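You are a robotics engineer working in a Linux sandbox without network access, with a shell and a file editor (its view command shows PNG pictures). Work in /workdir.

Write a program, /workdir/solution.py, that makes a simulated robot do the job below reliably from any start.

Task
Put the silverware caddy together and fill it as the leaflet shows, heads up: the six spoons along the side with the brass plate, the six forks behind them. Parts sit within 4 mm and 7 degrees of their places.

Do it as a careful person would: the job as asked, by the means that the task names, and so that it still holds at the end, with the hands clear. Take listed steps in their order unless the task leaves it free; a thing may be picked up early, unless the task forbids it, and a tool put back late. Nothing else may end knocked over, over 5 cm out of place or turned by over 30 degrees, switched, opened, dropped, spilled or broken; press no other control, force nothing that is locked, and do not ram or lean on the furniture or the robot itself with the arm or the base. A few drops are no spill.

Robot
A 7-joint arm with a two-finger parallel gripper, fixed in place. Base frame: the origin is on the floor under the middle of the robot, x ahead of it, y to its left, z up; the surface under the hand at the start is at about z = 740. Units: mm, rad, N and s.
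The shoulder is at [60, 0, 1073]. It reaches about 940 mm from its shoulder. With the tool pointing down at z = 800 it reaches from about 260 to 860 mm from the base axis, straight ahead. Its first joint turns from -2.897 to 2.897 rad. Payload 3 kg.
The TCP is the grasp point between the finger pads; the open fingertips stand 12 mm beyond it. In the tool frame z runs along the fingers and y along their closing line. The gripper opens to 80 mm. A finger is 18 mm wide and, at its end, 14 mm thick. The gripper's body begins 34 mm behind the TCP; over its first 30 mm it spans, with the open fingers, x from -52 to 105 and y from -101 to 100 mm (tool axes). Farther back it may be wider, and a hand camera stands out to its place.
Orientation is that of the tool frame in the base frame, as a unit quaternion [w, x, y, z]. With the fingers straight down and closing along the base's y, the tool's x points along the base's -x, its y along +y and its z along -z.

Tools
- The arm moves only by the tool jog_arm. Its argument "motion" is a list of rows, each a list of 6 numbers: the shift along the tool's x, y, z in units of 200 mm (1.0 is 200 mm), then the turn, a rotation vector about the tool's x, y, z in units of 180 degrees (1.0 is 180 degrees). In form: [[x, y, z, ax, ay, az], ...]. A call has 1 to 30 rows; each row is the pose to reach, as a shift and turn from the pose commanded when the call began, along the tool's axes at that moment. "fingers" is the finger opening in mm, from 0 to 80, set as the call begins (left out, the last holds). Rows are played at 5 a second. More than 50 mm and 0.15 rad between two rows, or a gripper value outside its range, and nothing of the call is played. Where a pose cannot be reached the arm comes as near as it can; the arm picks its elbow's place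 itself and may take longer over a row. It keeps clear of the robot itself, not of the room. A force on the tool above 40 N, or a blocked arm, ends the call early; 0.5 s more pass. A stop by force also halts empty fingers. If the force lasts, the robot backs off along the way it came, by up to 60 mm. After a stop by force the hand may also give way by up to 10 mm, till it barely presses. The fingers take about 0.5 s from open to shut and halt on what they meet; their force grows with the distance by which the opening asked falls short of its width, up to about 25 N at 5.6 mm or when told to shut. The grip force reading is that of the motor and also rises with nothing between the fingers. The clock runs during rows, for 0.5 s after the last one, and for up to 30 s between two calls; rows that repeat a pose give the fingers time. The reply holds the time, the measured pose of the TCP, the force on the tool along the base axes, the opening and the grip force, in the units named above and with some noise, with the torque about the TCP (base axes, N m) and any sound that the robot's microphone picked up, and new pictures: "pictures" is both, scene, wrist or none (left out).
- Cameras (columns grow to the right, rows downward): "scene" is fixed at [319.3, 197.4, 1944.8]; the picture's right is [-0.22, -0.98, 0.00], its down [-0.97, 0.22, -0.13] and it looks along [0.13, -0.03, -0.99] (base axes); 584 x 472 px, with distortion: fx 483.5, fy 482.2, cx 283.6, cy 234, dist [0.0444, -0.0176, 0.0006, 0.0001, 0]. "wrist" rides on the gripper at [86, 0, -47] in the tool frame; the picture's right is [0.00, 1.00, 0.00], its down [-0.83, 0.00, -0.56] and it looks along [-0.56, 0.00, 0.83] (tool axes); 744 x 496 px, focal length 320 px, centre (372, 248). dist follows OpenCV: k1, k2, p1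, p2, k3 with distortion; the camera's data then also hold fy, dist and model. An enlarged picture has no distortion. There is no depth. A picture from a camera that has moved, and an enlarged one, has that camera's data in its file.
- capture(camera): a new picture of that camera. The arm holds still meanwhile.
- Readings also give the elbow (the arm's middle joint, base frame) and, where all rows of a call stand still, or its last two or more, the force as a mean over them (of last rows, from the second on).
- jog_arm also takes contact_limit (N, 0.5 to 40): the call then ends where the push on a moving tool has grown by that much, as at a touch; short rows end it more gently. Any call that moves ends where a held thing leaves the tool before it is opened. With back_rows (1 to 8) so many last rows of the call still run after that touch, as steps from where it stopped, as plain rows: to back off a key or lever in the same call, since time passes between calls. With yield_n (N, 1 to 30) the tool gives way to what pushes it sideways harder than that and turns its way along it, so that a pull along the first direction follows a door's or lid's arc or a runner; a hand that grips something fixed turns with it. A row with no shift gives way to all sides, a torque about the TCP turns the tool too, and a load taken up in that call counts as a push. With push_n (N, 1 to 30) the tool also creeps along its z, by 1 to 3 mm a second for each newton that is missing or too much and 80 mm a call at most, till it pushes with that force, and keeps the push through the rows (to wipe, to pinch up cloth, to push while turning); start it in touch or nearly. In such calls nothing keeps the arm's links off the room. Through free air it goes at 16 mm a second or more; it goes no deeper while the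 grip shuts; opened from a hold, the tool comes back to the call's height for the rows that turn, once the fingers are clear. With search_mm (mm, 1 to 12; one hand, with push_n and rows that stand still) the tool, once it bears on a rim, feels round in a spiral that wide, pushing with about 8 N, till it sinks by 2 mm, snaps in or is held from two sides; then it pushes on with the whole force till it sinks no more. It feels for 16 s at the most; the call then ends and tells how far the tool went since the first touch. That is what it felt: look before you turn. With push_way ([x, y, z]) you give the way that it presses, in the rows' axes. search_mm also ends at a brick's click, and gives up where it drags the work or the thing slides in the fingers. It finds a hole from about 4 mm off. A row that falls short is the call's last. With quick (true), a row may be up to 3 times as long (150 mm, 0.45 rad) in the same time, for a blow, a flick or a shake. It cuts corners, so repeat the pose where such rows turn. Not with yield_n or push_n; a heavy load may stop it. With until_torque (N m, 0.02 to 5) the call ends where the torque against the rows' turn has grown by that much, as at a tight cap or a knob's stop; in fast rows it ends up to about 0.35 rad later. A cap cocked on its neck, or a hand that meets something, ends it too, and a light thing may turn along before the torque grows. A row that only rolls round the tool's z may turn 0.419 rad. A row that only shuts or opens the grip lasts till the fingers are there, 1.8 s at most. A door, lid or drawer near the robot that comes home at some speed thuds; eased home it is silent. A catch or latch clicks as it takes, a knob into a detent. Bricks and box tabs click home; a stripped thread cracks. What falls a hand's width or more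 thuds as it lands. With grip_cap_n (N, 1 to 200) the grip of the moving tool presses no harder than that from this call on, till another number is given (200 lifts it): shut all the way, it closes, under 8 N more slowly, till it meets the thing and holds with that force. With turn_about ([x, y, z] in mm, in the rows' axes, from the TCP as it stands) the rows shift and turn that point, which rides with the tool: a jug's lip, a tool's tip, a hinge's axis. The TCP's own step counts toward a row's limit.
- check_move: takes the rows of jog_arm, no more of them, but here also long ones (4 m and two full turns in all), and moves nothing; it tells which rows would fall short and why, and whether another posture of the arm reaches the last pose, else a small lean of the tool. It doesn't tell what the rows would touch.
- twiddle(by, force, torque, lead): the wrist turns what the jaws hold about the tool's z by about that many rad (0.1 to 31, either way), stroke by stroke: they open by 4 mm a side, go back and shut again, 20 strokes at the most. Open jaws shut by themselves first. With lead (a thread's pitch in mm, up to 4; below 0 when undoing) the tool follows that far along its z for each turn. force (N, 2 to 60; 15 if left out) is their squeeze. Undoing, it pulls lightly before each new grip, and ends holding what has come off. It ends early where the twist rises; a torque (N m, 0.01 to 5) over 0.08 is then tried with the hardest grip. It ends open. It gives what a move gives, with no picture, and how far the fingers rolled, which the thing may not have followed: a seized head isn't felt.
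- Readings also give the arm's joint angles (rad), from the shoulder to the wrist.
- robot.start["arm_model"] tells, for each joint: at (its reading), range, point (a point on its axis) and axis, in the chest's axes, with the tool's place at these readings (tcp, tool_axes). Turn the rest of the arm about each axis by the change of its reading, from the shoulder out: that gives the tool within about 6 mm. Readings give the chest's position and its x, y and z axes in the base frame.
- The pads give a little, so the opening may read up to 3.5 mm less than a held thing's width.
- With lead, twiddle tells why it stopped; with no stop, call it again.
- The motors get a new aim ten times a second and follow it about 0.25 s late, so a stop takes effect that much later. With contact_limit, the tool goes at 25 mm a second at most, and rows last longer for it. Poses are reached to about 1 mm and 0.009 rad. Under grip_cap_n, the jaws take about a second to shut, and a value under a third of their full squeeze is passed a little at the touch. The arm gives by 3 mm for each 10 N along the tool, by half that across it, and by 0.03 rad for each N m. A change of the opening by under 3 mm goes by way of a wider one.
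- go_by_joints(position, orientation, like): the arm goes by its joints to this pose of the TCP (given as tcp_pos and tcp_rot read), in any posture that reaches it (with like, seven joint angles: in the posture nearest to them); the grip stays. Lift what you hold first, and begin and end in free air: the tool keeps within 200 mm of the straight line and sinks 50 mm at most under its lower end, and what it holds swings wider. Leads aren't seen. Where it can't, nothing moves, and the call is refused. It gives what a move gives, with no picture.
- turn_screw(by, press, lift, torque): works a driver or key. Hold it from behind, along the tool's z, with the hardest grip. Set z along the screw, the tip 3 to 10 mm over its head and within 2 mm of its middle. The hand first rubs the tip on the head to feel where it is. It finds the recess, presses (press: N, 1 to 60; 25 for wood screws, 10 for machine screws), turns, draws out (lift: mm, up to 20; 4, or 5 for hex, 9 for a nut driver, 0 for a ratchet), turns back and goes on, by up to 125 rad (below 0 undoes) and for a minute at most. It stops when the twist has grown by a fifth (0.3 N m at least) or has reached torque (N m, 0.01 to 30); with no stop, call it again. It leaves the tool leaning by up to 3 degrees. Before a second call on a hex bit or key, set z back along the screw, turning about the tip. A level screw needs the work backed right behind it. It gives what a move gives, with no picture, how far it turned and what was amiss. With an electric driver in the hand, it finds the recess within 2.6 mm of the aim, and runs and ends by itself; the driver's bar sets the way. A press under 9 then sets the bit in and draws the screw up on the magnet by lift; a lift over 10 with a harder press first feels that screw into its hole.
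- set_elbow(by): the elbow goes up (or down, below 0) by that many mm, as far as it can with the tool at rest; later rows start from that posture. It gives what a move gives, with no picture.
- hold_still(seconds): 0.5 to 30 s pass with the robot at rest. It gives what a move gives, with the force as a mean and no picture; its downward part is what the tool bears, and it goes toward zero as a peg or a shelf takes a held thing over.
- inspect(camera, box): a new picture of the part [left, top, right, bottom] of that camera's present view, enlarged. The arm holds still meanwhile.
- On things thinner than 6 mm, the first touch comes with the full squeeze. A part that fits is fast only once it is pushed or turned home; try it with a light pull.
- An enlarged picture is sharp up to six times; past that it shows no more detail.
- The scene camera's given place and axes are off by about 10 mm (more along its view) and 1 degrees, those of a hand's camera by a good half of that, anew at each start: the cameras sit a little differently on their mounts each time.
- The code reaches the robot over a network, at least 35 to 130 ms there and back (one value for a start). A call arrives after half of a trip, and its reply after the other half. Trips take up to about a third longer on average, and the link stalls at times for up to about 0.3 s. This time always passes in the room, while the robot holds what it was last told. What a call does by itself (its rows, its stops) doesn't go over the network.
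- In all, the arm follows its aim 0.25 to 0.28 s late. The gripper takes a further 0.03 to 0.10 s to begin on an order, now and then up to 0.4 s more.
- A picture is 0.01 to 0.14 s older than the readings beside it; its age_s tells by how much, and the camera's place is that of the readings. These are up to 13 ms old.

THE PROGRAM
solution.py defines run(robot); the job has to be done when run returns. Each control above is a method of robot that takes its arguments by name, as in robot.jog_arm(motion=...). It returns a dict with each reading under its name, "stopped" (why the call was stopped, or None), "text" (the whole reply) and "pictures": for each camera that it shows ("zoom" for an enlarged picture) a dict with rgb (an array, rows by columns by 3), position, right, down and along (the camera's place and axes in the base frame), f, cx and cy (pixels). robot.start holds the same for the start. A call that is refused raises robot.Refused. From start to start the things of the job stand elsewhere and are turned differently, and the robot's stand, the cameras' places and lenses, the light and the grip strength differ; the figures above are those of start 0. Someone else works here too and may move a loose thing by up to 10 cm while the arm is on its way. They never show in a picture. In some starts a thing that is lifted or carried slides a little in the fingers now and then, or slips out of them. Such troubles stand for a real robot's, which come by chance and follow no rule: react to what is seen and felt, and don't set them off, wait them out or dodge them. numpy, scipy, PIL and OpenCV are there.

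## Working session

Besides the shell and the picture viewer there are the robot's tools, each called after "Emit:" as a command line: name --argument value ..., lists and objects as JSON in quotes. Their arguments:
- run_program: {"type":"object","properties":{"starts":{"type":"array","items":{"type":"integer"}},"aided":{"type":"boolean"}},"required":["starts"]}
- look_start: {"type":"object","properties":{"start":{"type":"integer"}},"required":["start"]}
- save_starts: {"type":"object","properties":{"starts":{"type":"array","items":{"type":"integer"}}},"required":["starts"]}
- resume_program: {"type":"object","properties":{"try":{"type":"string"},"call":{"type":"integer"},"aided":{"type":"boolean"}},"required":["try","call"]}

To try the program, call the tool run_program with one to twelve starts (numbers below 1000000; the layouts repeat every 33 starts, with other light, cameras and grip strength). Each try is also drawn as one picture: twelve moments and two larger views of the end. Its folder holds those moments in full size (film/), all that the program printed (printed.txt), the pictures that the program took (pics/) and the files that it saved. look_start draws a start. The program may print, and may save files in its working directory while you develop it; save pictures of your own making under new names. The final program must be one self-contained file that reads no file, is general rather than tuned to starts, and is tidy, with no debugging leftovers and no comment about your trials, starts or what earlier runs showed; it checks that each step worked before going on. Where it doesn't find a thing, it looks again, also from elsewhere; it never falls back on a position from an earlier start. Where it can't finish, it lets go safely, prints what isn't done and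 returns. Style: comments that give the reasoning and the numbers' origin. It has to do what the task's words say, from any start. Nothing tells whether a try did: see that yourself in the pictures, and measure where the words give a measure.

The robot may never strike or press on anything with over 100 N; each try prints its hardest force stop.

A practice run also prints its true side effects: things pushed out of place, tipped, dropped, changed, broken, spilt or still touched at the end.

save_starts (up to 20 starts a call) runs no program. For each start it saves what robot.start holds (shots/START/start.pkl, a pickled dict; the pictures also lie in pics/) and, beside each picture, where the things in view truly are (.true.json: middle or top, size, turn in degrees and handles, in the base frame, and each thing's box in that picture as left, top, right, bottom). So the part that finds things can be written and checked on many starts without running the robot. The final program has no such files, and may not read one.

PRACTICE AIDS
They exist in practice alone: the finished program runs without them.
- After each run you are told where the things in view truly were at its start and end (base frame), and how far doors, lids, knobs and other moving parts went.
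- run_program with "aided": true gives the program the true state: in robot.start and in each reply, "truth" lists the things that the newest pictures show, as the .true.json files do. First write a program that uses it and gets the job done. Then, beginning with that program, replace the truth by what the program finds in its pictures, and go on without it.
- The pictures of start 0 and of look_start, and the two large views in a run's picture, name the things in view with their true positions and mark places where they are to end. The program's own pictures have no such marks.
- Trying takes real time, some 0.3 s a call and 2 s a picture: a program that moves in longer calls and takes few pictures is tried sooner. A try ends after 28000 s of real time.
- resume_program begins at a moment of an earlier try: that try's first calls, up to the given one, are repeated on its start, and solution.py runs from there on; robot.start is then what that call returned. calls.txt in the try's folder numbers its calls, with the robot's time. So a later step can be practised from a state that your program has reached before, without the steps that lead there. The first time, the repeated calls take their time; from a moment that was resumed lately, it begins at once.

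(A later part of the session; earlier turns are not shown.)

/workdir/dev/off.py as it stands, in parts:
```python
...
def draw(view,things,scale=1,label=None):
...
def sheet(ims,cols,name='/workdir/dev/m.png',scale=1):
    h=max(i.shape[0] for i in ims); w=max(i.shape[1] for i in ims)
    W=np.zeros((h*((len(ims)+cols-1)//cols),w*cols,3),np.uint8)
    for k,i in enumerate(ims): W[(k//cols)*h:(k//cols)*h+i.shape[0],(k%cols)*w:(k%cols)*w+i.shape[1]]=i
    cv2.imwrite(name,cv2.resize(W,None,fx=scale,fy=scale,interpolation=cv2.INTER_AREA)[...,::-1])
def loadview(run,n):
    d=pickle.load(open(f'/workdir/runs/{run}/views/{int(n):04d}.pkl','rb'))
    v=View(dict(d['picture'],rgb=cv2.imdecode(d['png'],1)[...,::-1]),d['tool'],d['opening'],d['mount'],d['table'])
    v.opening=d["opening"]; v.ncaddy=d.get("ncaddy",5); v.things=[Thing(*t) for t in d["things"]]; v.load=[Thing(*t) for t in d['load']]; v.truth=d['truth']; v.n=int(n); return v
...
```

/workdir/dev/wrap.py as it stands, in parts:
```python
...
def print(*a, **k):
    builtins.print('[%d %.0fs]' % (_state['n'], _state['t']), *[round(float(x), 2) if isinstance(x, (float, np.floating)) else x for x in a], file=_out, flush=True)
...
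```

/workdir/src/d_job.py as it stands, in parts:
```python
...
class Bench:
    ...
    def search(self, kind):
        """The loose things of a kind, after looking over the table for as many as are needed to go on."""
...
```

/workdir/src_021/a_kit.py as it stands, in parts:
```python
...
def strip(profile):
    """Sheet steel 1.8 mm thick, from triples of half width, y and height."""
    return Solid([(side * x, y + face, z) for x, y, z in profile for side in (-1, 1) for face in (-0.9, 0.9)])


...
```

Emit:
run_program --starts '[0,3,6,11]' --aided true

```text
start 0: the program ran to its end; ended at 653 s after 271 calls; force stops 0; side effects: none; picture: runs/022_start0/film.png
truly, at the start (base frame, mm): slate caddy base middle [610.0, 129.0, 753.0], turned -89.0 degrees; pine tree end middle [462.0, 239.0, 813.0], turned -109.0 degrees; pine tree end middle [461.0, 51.0, 813.0], turned -100.0 degrees; caddy rail middle [597.0, 332.0, 746.0], turned 0.0 degrees; caddy rail middle [576.0, -80.0, 746.0], turned 2.0 degrees; bistro fork middle [540.0, 383.0, 747.0], turned -91.0 degrees; bistro fork middle [541.0, 435.0, 747.0], turned -89.0 degrees; bistro fork middle [547.0, 478.0, 747.0], turned -90.0 degrees; bistro fork middle [535.0, 520.0, 747.0], turned -92.0 degrees; bistro fork middle [526.0, 569.0, 747.0], turned -89.0 degrees; bistro fork middle [662.0, 651.0, 747.0], turned -84.0 degrees; bistro spoon middle [532.0, -151.0, 747.0], turned -92.0 degrees; bistro spoon middle [538.0, -193.0, 747.0], turned -89.0 degrees; bistro spoon middle [544.0, -242.0, 747.0], turned -90.0 degrees; bistro spoon middle [526.0, -291.0, 747.0], turned -90.0 degrees; bistro spoon middle [538.0, -334.0, 747.0], turned -89.0 degrees
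truly, at the end (base frame, mm): slate caddy base middle [610.0, 129.0, 753.0], turned -89.0 degrees; pine tree end middle [608.0, 275.0, 818.0], turned -179.0 degrees; pine tree end middle [613.0, -18.0, 818.0], turned -179.0 degrees; caddy rail middle [644.0, 129.0, 824.0], turned 91.0 degrees; caddy rail middle [576.0, 127.0, 824.0], turned 91.0 degrees; bistro fork middle [643.0, 196.0, 850.0], turned -89.0 degrees; bistro fork middle [647.0, 19.0, 850.0], turned -89.0 degrees; bistro fork middle [646.0, 63.0, 850.0], turned -89.0 degrees; bistro fork middle [644.0, 108.0, 850.0], turned -89.0 degrees; bistro fork middle [643.0, 149.0, 850.0], turned -89.0 degrees; bistro fork middle [662.0, 651.0, 747.0], turned -84.0 degrees; bistro spoon middle [538.0, -193.0, 747.0], turned -89.0 degrees; bistro spoon middle [544.0, -242.0, 747.0], turned -90.0 degrees; bistro spoon middle [526.0, -291.0, 747.0], turned -90.0 degrees; bistro spoon middle [538.0, -334.0, 747.0], turned -89.0 degrees; bistro spoon middle [605.0, -430.0, 747.0], turned -89.0 degrees
left: [('fork', -110.0, 34.0), ('spoon', 110.0, -34.0), ('spoon', 66.0, -34.0), ('spoon', 22.0, -34.0), ('spoon', -22.0, -34.0), ('spoon', -66.0, -34.0), ('spoon', -110.0, -34.0)] t 644.6

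start 3: the program ran to its end; ended at 1229 s after 459 calls; force stops 0; side effects: none; picture: runs/022_start3/film.png
truly, at the start (base frame, mm): slate caddy base middle [486.0, 501.0, 753.0], turned -43.0 degrees; pine tree end middle [313.0, 489.0, 813.0], turned -17.0 degrees; pine tree end middle [470.0, 346.0, 813.0], turned -35.0 degrees; caddy rail middle [308.0, 630.0, 746.0], turned 45.0 degrees; caddy rail middle [602.0, 326.0, 746.0], turned 44.0 degrees; bistro fork middle [236.0, 625.0, 747.0], turned -44.0 degrees; bistro fork middle [181.0, 655.0, 747.0], turned -43.0 degrees; bistro fork middle [155.0, 689.0, 747.0], turned -45.0 degrees; bistro fork middle [116.0, 711.0, 747.0], turned -46.0 degrees; bistro fork middle [115.0, 774.0, 747.0], turned -45.0 degrees; bistro fork middle [26.0, 807.0, 747.0], turned -26.0 degrees; bistro spoon middle [589.0, 235.0, 747.0], turned -46.0 degrees; bistro spoon middle [623.0, 209.0, 747.0], turned -43.0 degrees; bistro spoon middle [662.0, 179.0, 747.0], turned -45.0 degrees; bistro spoon middle [688.0, 135.0, 747.0], turned -46.0 degrees; bistro spoon middle [723.0, 110.0, 747.0], turned -43.0 degrees
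truly, at the end (base frame, mm): slate caddy base middle [486.0, 501.0, 753.0], turned -43.0 degrees; pine tree end middle [380.0, 602.0, 818.0], turned -134.0 degrees; pine tree end middle [593.0, 400.0, 818.0], turned -134.0 degrees; caddy rail middle [463.0, 476.0, 824.0], turned 137.0 degrees; caddy rail middle [510.0, 526.0, 824.0], turned 137.0 degrees; bistro fork middle [590.0, 450.0, 850.0], turned -43.0 degrees; bistro fork middle [560.0, 480.0, 850.0], turned -44.0 degrees; bistro fork middle [527.0, 509.0, 850.0], turned -44.0 degrees; bistro fork middle [494.0, 542.0, 850.0], turned -43.0 degrees; bistro fork middle [462.0, 570.0, 850.0], turned -42.0 degrees; bistro fork middle [430.0, 603.0, 850.0], turned -43.0 degrees; bistro spoon middle [543.0, 402.0, 847.0], turned -43.0 degrees; bistro spoon middle [511.0, 431.0, 847.0], turned -43.0 degrees; bistro spoon middle [480.0, 462.0, 847.0], turned -43.0 degrees; bistro spoon middle [447.0, 493.0, 847.0], turned -43.0 degrees; bistro spoon middle [416.0, 520.0, 847.0], turned -43.0 degrees
left: [] t 1219.2

start 6: the program ran to its end; ended at 1351 s after 441 calls; force stops 0; side effects: none; picture: runs/022_start6/film.png
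truly, at the start (base frame, mm): slate caddy base middle [416.0, 521.0, 753.0], turned -16.0 degrees; pine tree end middle [248.0, 413.0, 813.0], turned -19.0 degrees; pine tree end middle [346.0, 324.0, 813.0], turned -36.0 degrees; caddy rail middle [223.0, 622.0, 746.0], turned 45.0 degrees; caddy rail middle [521.0, 316.0, 746.0], turned 44.0 degrees; bistro fork middle [162.0, 624.0, 747.0], turned -45.0 degrees; bistro fork middle [124.0, 659.0, 747.0], turned -41.0 degrees; bistro fork middle [72.0, 678.0, 747.0], turned -45.0 degrees; bistro fork middle [46.0, 711.0, 747.0], turned -47.0 degrees; bistro fork middle [14.0, 751.0, 747.0], turned -43.0 degrees; bistro fork middle [18.0, 836.0, 747.0], turned -54.0 degrees; bistro spoon middle [518.0, 235.0, 747.0], turned -47.0 degrees; bistro spoon middle [552.0, 209.0, 747.0], turned -43.0 degrees; bistro spoon middle [591.0, 178.0, 747.0], turned -45.0 degrees; bistro spoon middle [618.0, 135.0, 747.0], turned -47.0 degrees; bistro spoon middle [652.0, 109.0, 747.0], turned -43.0 degrees
truly, at the end (base frame, mm): slate caddy base middle [416.0, 521.0, 753.0], turned -16.0 degrees; pine tree end middle [557.0, 479.0, 818.0], turned -106.0 degrees; pine tree end middle [275.0, 562.0, 818.0], turned -106.0 degrees; caddy rail middle [426.0, 553.0, 824.0], turned 164.0 degrees; caddy rail middle [407.0, 488.0, 824.0], turned 164.0 degrees; bistro fork middle [320.0, 584.0, 850.0], turned -16.0 degrees; bistro fork middle [362.0, 572.0, 850.0], turned -16.0 degrees; bistro fork middle [405.0, 558.0, 850.0], turned -17.0 degrees; bistro fork middle [446.0, 547.0, 850.0], turned -16.0 degrees; bistro fork middle [488.0, 535.0, 850.0], turned -16.0 degrees; bistro fork middle [531.0, 522.0, 850.0], turned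 -16.0 degrees; bistro spoon middle [301.0, 519.0, 847.0], turned -16.0 degrees; bistro spoon middle [343.0, 506.0, 847.0], turned -16.0 degrees; bistro spoon middle [385.0, 494.0, 847.0], turned -16.0 degrees; bistro spoon middle [428.0, 481.0, 847.0], turned -16.0 degrees; bistro spoon middle [470.0, 470.0, 847.0], turned -16.0 degrees
left: [] t 1340.9

start 11: the program ran to its end; ended at 1313 s after 456 calls; force stops 0; side effects: none; picture: runs/022_start11/film.png
truly, at the start (base frame, mm): slate caddy base middle [450.0, 409.0, 753.0], turned 150.0 degrees; pine tree end middle [252.0, 344.0, 813.0], turned -59.0 degrees; pine tree end middle [399.0, 244.0, 813.0], turned -38.0 degrees; caddy rail middle [310.0, 567.0, 746.0], turned 45.0 degrees; caddy rail middle [570.0, 224.0, 746.0], turned 43.0 degrees; bistro fork middle [186.0, 520.0, 747.0], turned -47.0 degrees; bistro fork middle [145.0, 549.0, 747.0], turned -43.0 degrees; bistro fork middle [119.0, 583.0, 747.0], turned -45.0 degrees; bistro fork middle [87.0, 611.0, 747.0], turned -44.0 degrees; bistro fork middle [37.0, 631.0, 747.0], turned -43.0 degrees; bistro fork middle [56.0, 752.0, 747.0], turned -42.0 degrees; bistro spoon middle [553.0, 129.0, 747.0], turned -46.0 degrees; bistro spoon middle [587.0, 103.0, 747.0], turned -43.0 degrees; bistro spoon middle [627.0, 72.0, 747.0], turned -45.0 degrees; bistro spoon middle [653.0, 29.0, 747.0], turned -46.0 degrees; bistro spoon middle [687.0, 3.0, 747.0], turned -43.0 degrees
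truly, at the end (base frame, mm): slate caddy base middle [450.0, 409.0, 753.0], turned 150.0 degrees; pine tree end middle [322.0, 481.0, 818.0], turned -120.0 degrees; pine tree end middle [578.0, 336.0, 818.0], turned -120.0 degrees; caddy rail middle [466.0, 438.0, 824.0], turned 150.0 degrees; caddy rail middle [433.0, 380.0, 824.0], turned 151.0 degrees; bistro fork middle [336.0, 433.0, 850.0], turned 150.0 degrees; bistro fork middle [375.0, 413.0, 850.0], turned 150.0 degrees; bistro fork middle [412.0, 390.0, 850.0], turned 150.0 degrees; bistro fork middle [451.0, 368.0, 850.0], turned 150.0 degrees; bistro fork middle [491.0, 346.0, 850.0], turned 150.0 degrees; bistro fork middle [528.0, 326.0, 850.0], turned 150.0 degrees; bistro spoon middle [372.0, 493.0, 847.0], turned 151.0 degrees; bistro spoon middle [409.0, 471.0, 847.0], turned 151.0 degrees; bistro spoon middle [446.0, 449.0, 847.0], turned 150.0 degrees; bistro spoon middle [484.0, 427.0, 847.0], turned 151.0 degrees; bistro spoon middle [524.0, 407.0, 847.0], turned 151.0 degrees
left: [] t 1303.5
```

```bash
cd /workdir; for s in 0 3 6 11; do echo == $s; grep -A1 "Trouble\|Traceback\|bring near" runs/022_start$s/out.txt | cut -c1-260; grep FITTED runs/022_start$s/out.txt | tail -1| cut -c1-200; done
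```

```text
== 0
[187 486s] bring near [539.69 382.84 747.7 ] to [541.33 435.19 747.7 ] (80, 0, 10)
[188 491s] last look fork 0.83 150 [-1.08 -0.34  0.  ]
--
[224 581s] bring near [662.26 651.49 747.7 ] to [526.2  569.18 747.7 ] (20, 180, -30)
[225 584s] Trouble: the arm fell short of its aim.
[226 584s]    truth [('fork', [662.0, 651.0, 747.0], -84.0, 90)] tcp [592.1 582.2 913.7]
[230 590s] bring near [662.51 651.14 747.7 ] to [526.2  569.18 747.7 ] (20, 180, -30)
[231 592s] Trouble: the arm fell short of its aim.
[232 593s]    truth [('fork', [662.0, 651.0, 747.0], -84.0, 90)] tcp [594.1 582.5 913.4]
[236 598s] bring near [662.07 651.01 747.7 ] to [526.2  569.18 747.7 ] (20, 180, -30)
[237 601s] Trouble: the arm fell short of its aim.
[238 602s]    truth [('fork', [662.0, 651.0, 747.0], -84.0, 90)] tcp [592.9 581.6 914.2]
[242 607s] bring near [662.61 651.47 747.7 ] to [526.2  569.18 747.7 ] (20, 180, -30)
[243 609s] Trouble: the arm fell short of its aim.
[244 610s]    truth [('fork', [662.0, 651.0, 747.0], -84.0, 90)] tcp [593.2 582.2 914. ]
[248 615s] bring near [662.4  651.76 747.7 ] to [526.2  569.18 747.7 ] (20, 180, -30)
[249 618s] Trouble: the arm fell short of its aim.
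[250 619s]    truth [('fork', [662.0, 651.0, 747.0], -84.0, 90)] tcp [593.6 582.  914.5]
[254 624s] bring near [662.52 651.61 747.7 ] to [526.2  569.18 747.7 ] (20, 180, -30)
[255 626s] Trouble: the arm fell short of its aim.
[256 627s]    truth [('fork', [662.0, 651.0, 747.0], -84.0, 90)] tcp [593.1 582.8 913.3]
[260 632s] bring near [662.27 651.33 747.7 ] to [526.2  569.18 747.7 ] (20, 180, -30)
[261 635s] Trouble: the arm fell short of its aim.
[262 636s]    truth [('fork', [662.0, 651.0, 747.0], -84.0, 90)] tcp [594.3 581.6 915.3]
[266 641s] bring near [662.59 651.69 747.7 ] to [526.2  569.18 747.7 ] (20, 180, -30)
[267 644s] Trouble: the arm fell short of its aim.
[268 645s]    truth [('fork', [662.0, 651.0, 747.0], -84.0, 90)] tcp [592.5 583.6 914. ]
[223 578s] FITTED ('fork', -66.0, 34.0) [('fork', [643.0, 196.0, 850.0], -89.0, 0)] [643.15 194.97 849.2 ] -89.07 real 821 cpu 86
== 3
[212 575s] bring near [ 26.57 806.65 747.9 ] to [115.01 773.15 747.9 ] (80, 0, 10)
[213 579s] last look fork 0.79 143 [-0.59 -0.96  0.  ]
[456 1219s] FITTED ('spoon', -110.0, -34.0) [] [383.   552.19 846.68] -43.6 real 1816 cpu 130
== 6
[58 176s] Trouble: the rail is not where it was.
[59 179s]    truth [] tcp [ 490.3  291.7 1032.8]
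--
[224 684s] bring near [ 18.35 836.31 747.6 ] to [ 14.87 750.65 747.6 ] (50, 0, 20)
[225 690s] last look fork 0.72 137 [-0.64 -0.72  0.  ]
--
[401 1240s] bring near [692.95  53.14 747.6 ] to [649.97 107.47 747.6 ] (80, 0, 0)
[402 1245s] last look spoon 0.92 146 [ 0.26 -0.36  0.  ]
[438 1341s] FITTED ('spoon', 110.0, -34.0) [] [512.07 456.75 846.38] -16.3 real 1892 cpu 197
== 11
[381 1098s] bring near [802.44 -12.71 748.  ] to [685.27   2.07 748.  ] (80, 0, 0)
[382 1103s] last look spoon 0.9 152 [-0.45 -0.66  0.  ]
[453 1304s] FITTED ('fork', -110.0, 34.0) [('fork', [528.0, 326.0, 850.0], 150.0, 0)] [528.49 324.29 849.5 ] 150.28 real 1940 cpu 184
```

View /workdir/runs/022_start3/film.png

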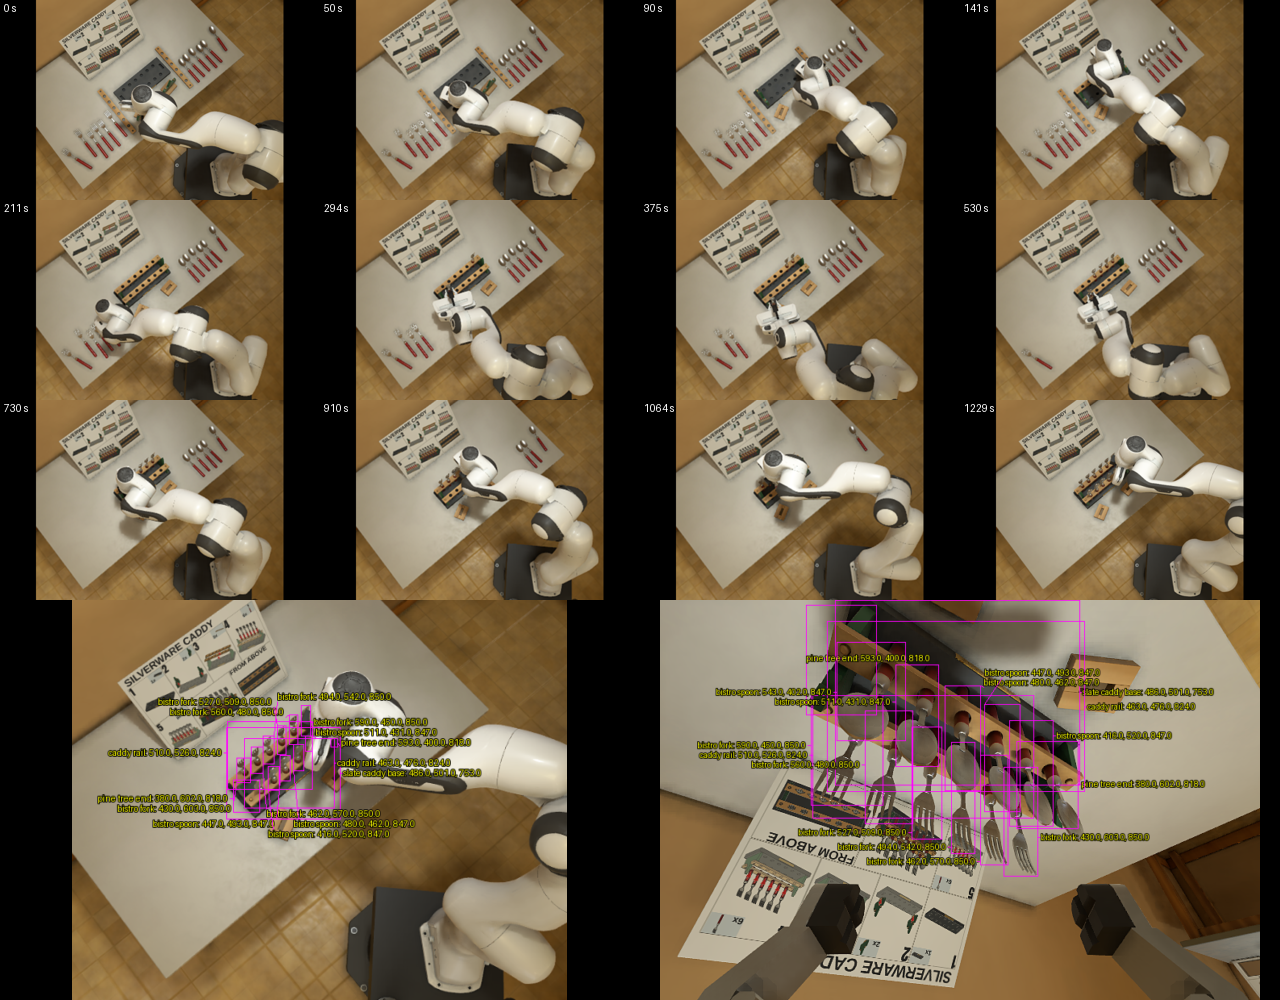

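```bash
cd /workdir; sed -n 224,226p runs/022_start0/calls.log | cut -c1-700; for s in 0 3 6 11; do echo == $s; grep "held" runs/022_start$s/out.txt | awk '{printf "%s%s:%s/%s ", $1, substr($4,1,1),$5,$6}'; echo; grep "last look" runs/022_start$s/out.txt | awk '{printf "%s:%s ", substr($5,1,1),$6}'; echo; grep -c "search" runs/022_start$s/out.txt;  grep spy runs/022_start$s/out.txt | python3 -c "
import sys,re
for l in sys.stdin:
    m=re.search(r'off \[(.*?)\] tilt (\S+) (\S+)',l); v=[float(x) for x in m[1].split()]
    if max(map(abs,v))>3 or abs(float(m[2])-float(m[3]))>2: print(l.strip()[:120])
"; done
```

```text
224 jog_arm 15 {'fingers': 80.0, 'pictures': 'wrist'} -> 581.4 [593.3, 580.6, 913.6] [-0.027, -0.402, 0.915, -0.012] F [0.38, 0.06, -0.32] T [0.01, 0.0, -0.02] w 80.0 0.0  
225 jog_arm 28 {'fingers': 24.0, 'pictures': 'wrist'} -> 583.7 [592.2, 582.1, 913.4] [-0.034, -0.453, 0.891, -0.018] F [1.0, 0.5, 0.6] T [-0.01, 0.0, -0.01] w 24.3 0.1  {'out of reach, approached as far as the arm can': 'row 2 (row 2: the arm is stretched; short by 5.0 mm and 0.122 rad)'}
226 jog_arm 1 {'pictures': 'wrist'} -> 584.5 [592.1, 582.2, 913.7] [-0.035, -0.453, 0.891, -0.019] F [0.17, 0.23, 0.1] T [0.03, 0.03, -0.02] w 24.3 0.0  
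== 0
[18e:2/0.92 [33e:2/0.93 [47r:2/0.98 [68r:2/0.92 [87f:2/0.88 [103f:1/0.7 [115f:2/0.83 [130f:1/0.64 [144f:2/0.93 [155f:64/0.6 [168f:2/0.88 [180f:64/0.68 [204f:2/0.89 [218f:64/0.72 
e:0.96 e:0.91 r:0.93 r:0.92 f:0.7 f:0.71 f:0.67 f:0.71 f:0.83 f:0.61 
0
== 3
[19e:2/0.92 [32e:2/0.93 [45r:2/0.96 [63r:2/0.92 [79f:2/0.86 [91f:1/0.66 [105f:2/0.92 [120f:64/0.58 [134f:2/0.91 [145f:1/0.72 [163f:2/0.9 [174f:1/0.63 [192f:2/0.84 [206f:64/0.7 [232f:2/0.81 [249f:1/0.81 [267s:2/0.83 [283s:1/0.81 [297s:2/0.78 [312s:1/0.86 [330s:2/0.64 [344s:1/0.91 [362s:2/0.82 [376s:1/0.88 [392s:2/0.83 [405s:1/0.64 [414s:1/0.71 [420s:1/0.77 [438s:2/0.81 [451s:1/0.85 
e:0.89 e:0.92 r:0.98 r:0.9 f:0.72 f:0.75 f:0.74 f:0.76 f:0.82 f:0.79 f:0.81 s:0.81 s:0.77 s:0.79 s:0.87 s:0.92 s:0.78 
4
[123 337s]    spy fork off [ 3. -0. -5.] tilt 2 0 yaw -44.0 -43 w 3.2
[124 346s]    spy fork off [ 3. -1. -5.] tilt 1 1 yaw -44.0 -44 w 3.2
[209 568s]    spy fork off [ 4. -1. -6.] tilt 1 0 yaw -44.0 -44 w 3.3
[330 865s]    spy spoon off [-5. -0.  2.] tilt 0 0 yaw -68.0 -68 w 14.0
[391 1028s]    spy spoon off [-2.  0.  4.] tilt 26 28 yaw -130.0 -130 w 13.9
[392 1032s]    spy spoon off [-2. -1.  4.] tilt 1 0 yaw -68.0 -68 w 13.9
[405 1064s]    spy spoon off [-0.  1.  8.] tilt 1 0 yaw -43.0 -44 w 6.6
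[411 1074s]    spy spoon off [2. 2. 5.] tilt 3 0 yaw -43.0 -43 w 6.5
[412 1092s]    spy spoon off [2. 1. 6.] tilt 2 0 yaw -42.0 -42 w 6.7
[413 1094s]    spy spoon off [2. 1. 6.] tilt 3 0 yaw -43.0 -43 w 6.7
[414 1097s]    spy spoon off [2. 2. 6.] tilt 2 0 yaw -43.0 -44 w 6.7
[417 1101s]    spy spoon off [1. 1. 2.] tilt 3 0 yaw -43.0 -44 w 6.7
[418 1118s]    spy spoon off [2. 1. 2.] tilt 3 0 yaw -44.0 -45 w 6.6
[420 1122s]    spy spoon off [1. 1. 3.] tilt 3 0 yaw -43.0 -43 w 6.6
[437 1169s]    spy spoon off [-103.  -38.   87.] tilt 1 25 yaw -43.0 -128 w 14.1
[438 1173s]    spy spoon off [-74.  40. 105.] tilt 0 0 yaw -43.0 -76 w 14.1
[439 1175s]    spy spoon off [-90.  41.  37.] tilt 0 0 yaw -43.0 -76 w 14.1
[443 1183s]    spy spoon off [-0. 40. 24.] tilt 0 0 yaw -43.0 -76 w 14.1
[450 1202s]    spy spoon off [ 39. -18.  95.] tilt 0 0 yaw -43.0 -76 w 7.5
[451 1206s]    spy spoon off [46.  6. 95.] tilt 0 0 yaw -43.0 -44 w 7.5
[454 1216s]    spy spoon off [47. -1. -0.] tilt 0 0 yaw -43.0 -44 w 7.5
== 6
[19e:2/0.85 [33e:2/0.84 [46r:2/0.85 [70r:2/0.86 [85f:2/0.81 [100f:1/0.77 [115f:2/0.83 [127f:1/0.67 [141f:2/0.82 [153f:64/0.61 [174f:2/0.78 [186f:64/0.65 [205f:2/0.78 [217f:64/0.64 [242f:2/0.85 [255f:64/0.75 [269s:2/0.79 [281s:1/0.7 [296s:2/0.78 [308s:1/0.7 [325s:2/0.82 [337s:1/0.69 [353s:2/0.79 [366s:64/0.68 [382s:2/0.77 [395s:1/0.75 [421s:2/0.77 [433s:1/0.79 
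e:0.78 e:0.95 r:0.99 r:0.02 r:0.94 f:0.86 f:0.81 f:0.81 f:0.85 f:0.85 f:0.72 f:0.86 s:0.75 s:0.8 s:0.74 s:0.85 s:0.82 s:0.92 s:0.9 
0
[141 435s]    spy fork off [-6. -0.  1.] tilt 1 0 yaw -8.0 -8 w 14.2
[174 530s]    spy fork off [-2. -0.  2.] tilt 3 0 yaw -8.0 -8 w 14.0
[258 793s]    spy fork off [ 1. -0. -4.] tilt 1 0 yaw -16.0 -16 w 3.0
[381 1180s]    spy spoon off [-1. -0.  4.] tilt 57 59 yaw 151.0 151 w 13.8
[382 1186s]    spy spoon off [-1.  0.  4.] tilt 2 0 yaw -8.0 -8 w 13.8
[421 1293s]    spy spoon off [-76. -38. 108.] tilt 0 0 yaw -16.0 16 w 13.8
[422 1294s]    spy spoon off [-88. -38.  40.] tilt 0 0 yaw -16.0 16 w 13.8
[424 1301s]    spy spoon off [ -0. -37.  24.] tilt 0 0 yaw -16.0 16 w 13.8
[432 1325s]    spy spoon off [-38. -20.  95.] tilt 0 0 yaw -16.0 16 w 7.9
[433 1330s]    spy spoon off [-43.   3.  93.] tilt 0 0 yaw -16.0 -16 w 7.9
[436 1338s]    spy spoon off [-45.  -1.   0.] tilt 0 0 yaw -16.0 -16 w 7.9
== 11
[21e:2/0.87 [35e:2/0.86 [49r:2/0.92 [62r:2/0.9 [78f:2/0.87 [89f:1/0.71 [107f:2/0.87 [119f:1/0.67 [134f:2/0.88 [148f:1/0.69 [164f:2/0.87 [176f:1/0.63 [195f:2/0.86 [209f:64/0.67 [223s:2/0.83 [237s:1/0.79 [255s:2/0.83 [271s:1/0.68 [290s:2/0.83 [304s:1/0.78 [326s:2/0.81 [342s:64/0.75 [359s:2/0.87 [371s:1/0.73 [400s:2/0.69 [414s:1/0.77 [434f:2/0.85 [448f:1/0.72 
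e:0.93 e:0.95 r:0.93 r:0.96 f:0.65 f:0.68 f:0.67 f:0.72 f:0.69 s:0.8 s:0.77 s:0.75 s:0.72 s:0.73 s:0.9 s:0.78 f:0.74 
0
[212 628s]    spy fork off [ 2.  1. -4.] tilt 1 0 yaw 150.0 150 w 3.4
[325 935s]    spy spoon off [-1. -0.  6.] tilt 57 60 yaw 147.0 147 w 13.8
[326 941s]    spy spoon off [-1. -0.  5.] tilt 2 0 yaw -2.0 -2 w 13.8
[341 981s]    spy spoon off [ 2. -3.  7.] tilt 3 0 yaw 151.0 150 w 7.1
[400 1151s]    spy spoon off [-66.  -9. 165.] tilt 0 0 yaw 151.0 -2 w 14.1
[401 1153s]    spy spoon off [-76.  -7. 100.] tilt 0 0 yaw 151.0 -2 w 14.1
[404 1160s]    spy spoon off [12. -7. 82.] tilt 0 0 yaw 151.0 -2 w 14.1
[413 1180s]    spy spoon off [ 6. 78. 98.] tilt 0 0 yaw 151.0 -2 w 8.0
[414 1189s]    spy spoon off [-45.  -6.  94.] tilt 0 0 yaw 151.0 150 w 8.0
[421 1200s]    spy spoon off [-45.  -3.   1.] tilt 0 0 yaw 151.0 150 w 8.0
[434 1252s]    spy fork off [-4.  0.  2.] tilt 2 0 yaw -2.0 -2 w 14.6
```

```bash
cd /workdir; grep "held" runs/022_start3/out.txt | cut -c1-140; sed -n '/^\[40[0-9]/,/^\[42[5-9]/p' runs/022_start3/out.txt | cut -c1-150 | head -30; cat > dev/t18.py <<'E'
exec(open('/workdir/dev/off.py').read())
ims=[]
for a in sys.argv[1:]:
    run,n=a.split(':'); v=loadview(run,n)
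    for th in ([],v.load):
        im=draw(v,th,2); ims.append(im[200:992,620:870])
sheet(ims,8,scale=0.8)
E
python3 dev/t18.py 022_start3:120 022_start3:206 022_start3:405 022_start11:342
```

```text
[19 64s] held end 2 0.92 [1.37 0.08 0.14] [-0.06 -0.5   0.08] [0.59 0.17 0.14]
[32 98s] held end 2 0.93 [0.8  0.14 0.44] [-0.18 -0.43  0.01] [0.12 0.42 0.44]
[45 132s] held rail 2 0.96 [0.84 0.37 0.6 ] [ 0.67 -0.88  0.09] [ 0.64  0.12 -0.25]
[63 174s] held rail 2 0.92 [0.38 0.3  0.33] [ 0.21 -0.66  0.04] [ 0.22  0.21 -0.43]
[79 223s] held fork 2 0.86 [0.44 0.27 0.13] [-0.16 -0.55 -0.12] [ 0.21  0.52 -0.7 ]
[91 254s] held fork 1 0.66 [ 1.14 -0.02  0.36] [-0.25 -0.07 -0.08] [1.   0.68 0.22]
[105 292s] held fork 2 0.92 [0.71 0.29 0.21] [ 0.01 -0.53 -0.03] [ 0.49  0.34 -0.58]
[120 325s] held fork 64 0.58 [-0.91  1.89  4.21] [ 0.73 -2.07 -0.09] [-6.76 -0.18  4.49]
[134 376s] held fork 2 0.91 [0.64 0.28 0.26] [-0.07 -0.81  0.05] [ 0.31  0.23 -0.96]
[145 406s] held fork 1 0.72 [ 2.13  0.04 -1.15] [ 0.1  -1.45 -0.16] [-1.92 -0.25 -1.13]
[163 446s] held fork 2 0.9 [0.45 0.27 0.27] [ 0.01 -0.56 -0.05] [ 0.22  0.35 -0.59]
[174 476s] held fork 1 0.63 [ 0.21  0.02 -0.77] [-0.1   0.31 -0.08] [ 1.13  0.31 -0.83]
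[192 517s] held fork 2 0.84 [ 1.88  0.27 -0.97] [ 0.03 -0.88  0.27] [ 1.78 -0.17 -2.37]
[206 552s] held fork 64 0.7 [-3.72  2.7   5.57] [ 1.23  0.83 -0.11] [-1.3  -0.82  6.22]
[232 620s] held fork 2 0.81 [ 1.61  0.2  -0.68] [ 0.3  -0.72 -0.11] [ 1.54  0.34 -1.8 ]
[249 655s] held fork 1 0.81 [ 0.91  0.83 -0.97] [ 0.5   0.26 -0.06] [ 1.68 -0.59 -0.69]
[267 702s] held spoon 2 0.83 [-0.13  0.19  0.4 ] [-0.5  -0.53  0.05] [-0.35  0.32 -0.41]
[283 737s] held spoon 1 0.81 [0.55 0.16 0.42] [ 0.28  0.16 -0.07] [ 1.03 -0.66  0.47]
[297 781s] held spoon 2 0.78 [0.37 0.21 0.08] [-0.45 -0.45 -0.04] [ 0.18  0.46 -0.6 ]
[312 816s] held spoon 1 0.86 [ 0.15  0.18 -0.07] [ 0.5   0.28 -0.16] [ 0.99 -1.25 -0.  ]
[330 865s] held spoon 2 0.64 [-2.7   0.18  0.45] [-0.25 -0.69  0.45] [-2.98 -0.41 -0.6 ]
[344 899s] held spoon 1 0.91 [ 0.18  0.17 -0.17] [ 0.47  0.29 -0.27] [ 1.04 -1.17 -0.1 ]
[362 949s] held spoon 2 0.82 [0.29 0.23 0.24] [-0.32 -0.59 -0.09] [ 0.04  0.5  -0.66]
[376 982s] held spoon 1 0.88 [ 0.09  0.23 -0.  ] [ 0.58  0.61 -0.31] [ 1.89 -1.45  0.06]
[392 1032s] held spoon 2 0.83 [-1.58  0.22  3.61] [-0.11  0.82  0.09] [-1.23  0.14  4.85]
[405 1064s] held spoon 1 0.64 [-0.47 -0.56  2.47] [-1.03 -1.36 -0.35] [-4.29  2.41  2.21]
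[414 1097s] held spoon 1 0.71 [ 2.18 -0.22  3.64] [-1.14 -0.59 -0.13] [0.5  3.1  3.31]
[420 1122s] held spoon 1 0.77 [0.33 0.04 0.61] [-0.54  0.8  -0.1 ] [2.72 1.64 0.51]
[438 1173s] held spoon 2 0.81 [0.29 0.23 0.17] [-0.44 -0.69  0.09] [ 0.01  0.28 -0.88]
[451 1206s] held spoon 1 0.85 [-0.82  0.18  0.79] [ 0.48  0.01 -0.21] [-0.75 -1.21  0.87]
[403 1058s] grasp spoon 7.9 [-0.59 -0.13 -0.79]
[403 1058s] pinch 149.38 [0.2, -0.5, 1.0] [-0.03, -0.02, -0.01] [ 11.  40.  56. 106. -44.  55. -25.]
[404 1060s]    spy spoon off [ 1. -0.  3.] tilt 1 0 yaw -68.0 -68 w 7.7
[405 1064s]    spy spoon off [-0.  1.  8.] tilt 1 0 yaw -43.0 -44 w 6.6
[405 1064s] held spoon 1 0.64 [-0.47 -0.56  2.47] [-1.03 -1.36 -0.35] [-4.29  2.41  2.21]
[411 1074s]    spy spoon off [2. 2. 5.] tilt 3 0 yaw -43.0 -43 w 6.5
[411 1074s] stop spoon 1.0 [ 0.15  0.78 16.76] [0.06, 0.07, 0.0]
[412 1092s]    spy spoon off [2. 1. 6.] tilt 2 0 yaw -42.0 -42 w 6.7
[412 1092s] search [ 0.55  0.38 17.16]
[413 1094s]    spy spoon off [2. 1. 6.] tilt 3 0 yaw -43.0 -43 w 6.7
[414 1097s]    spy spoon off [2. 2. 6.] tilt 2 0 yaw -43.0 -44 w 6.7
[414 1097s] held spoon 1 0.71 [ 2.18 -0.22  3.64] [-1.14 -0.59 -0.13] [0.5  3.1  3.31]
[417 1101s]    spy spoon off [1. 1. 2.] tilt 3 0 yaw -43.0 -44 w 6.7
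[417 1101s] stop spoon 1.0 [-0.31  0.07 77.53] [-0.01, 0.04, 0.02]
[418 1118s]    spy spoon off [2. 1. 2.] tilt 3 0 yaw -44.0 -45 w 6.6
[418 1118s] search [-0.71  1.07 77.63]
[420 1122s]    spy spoon off [1. 1. 3.] tilt 3 0 yaw -43.0 -43 w 6.6
[420 1122s] held spoon 1 0.77 [0.33 0.04 0.61] [-0.54  0.8  -0.1 ] [2.72 1.64 0.51]
[427 1134s]    spy spoon off [-1.  0.  2.] tilt 2 0 yaw -43.0 -44 w 6.6
```

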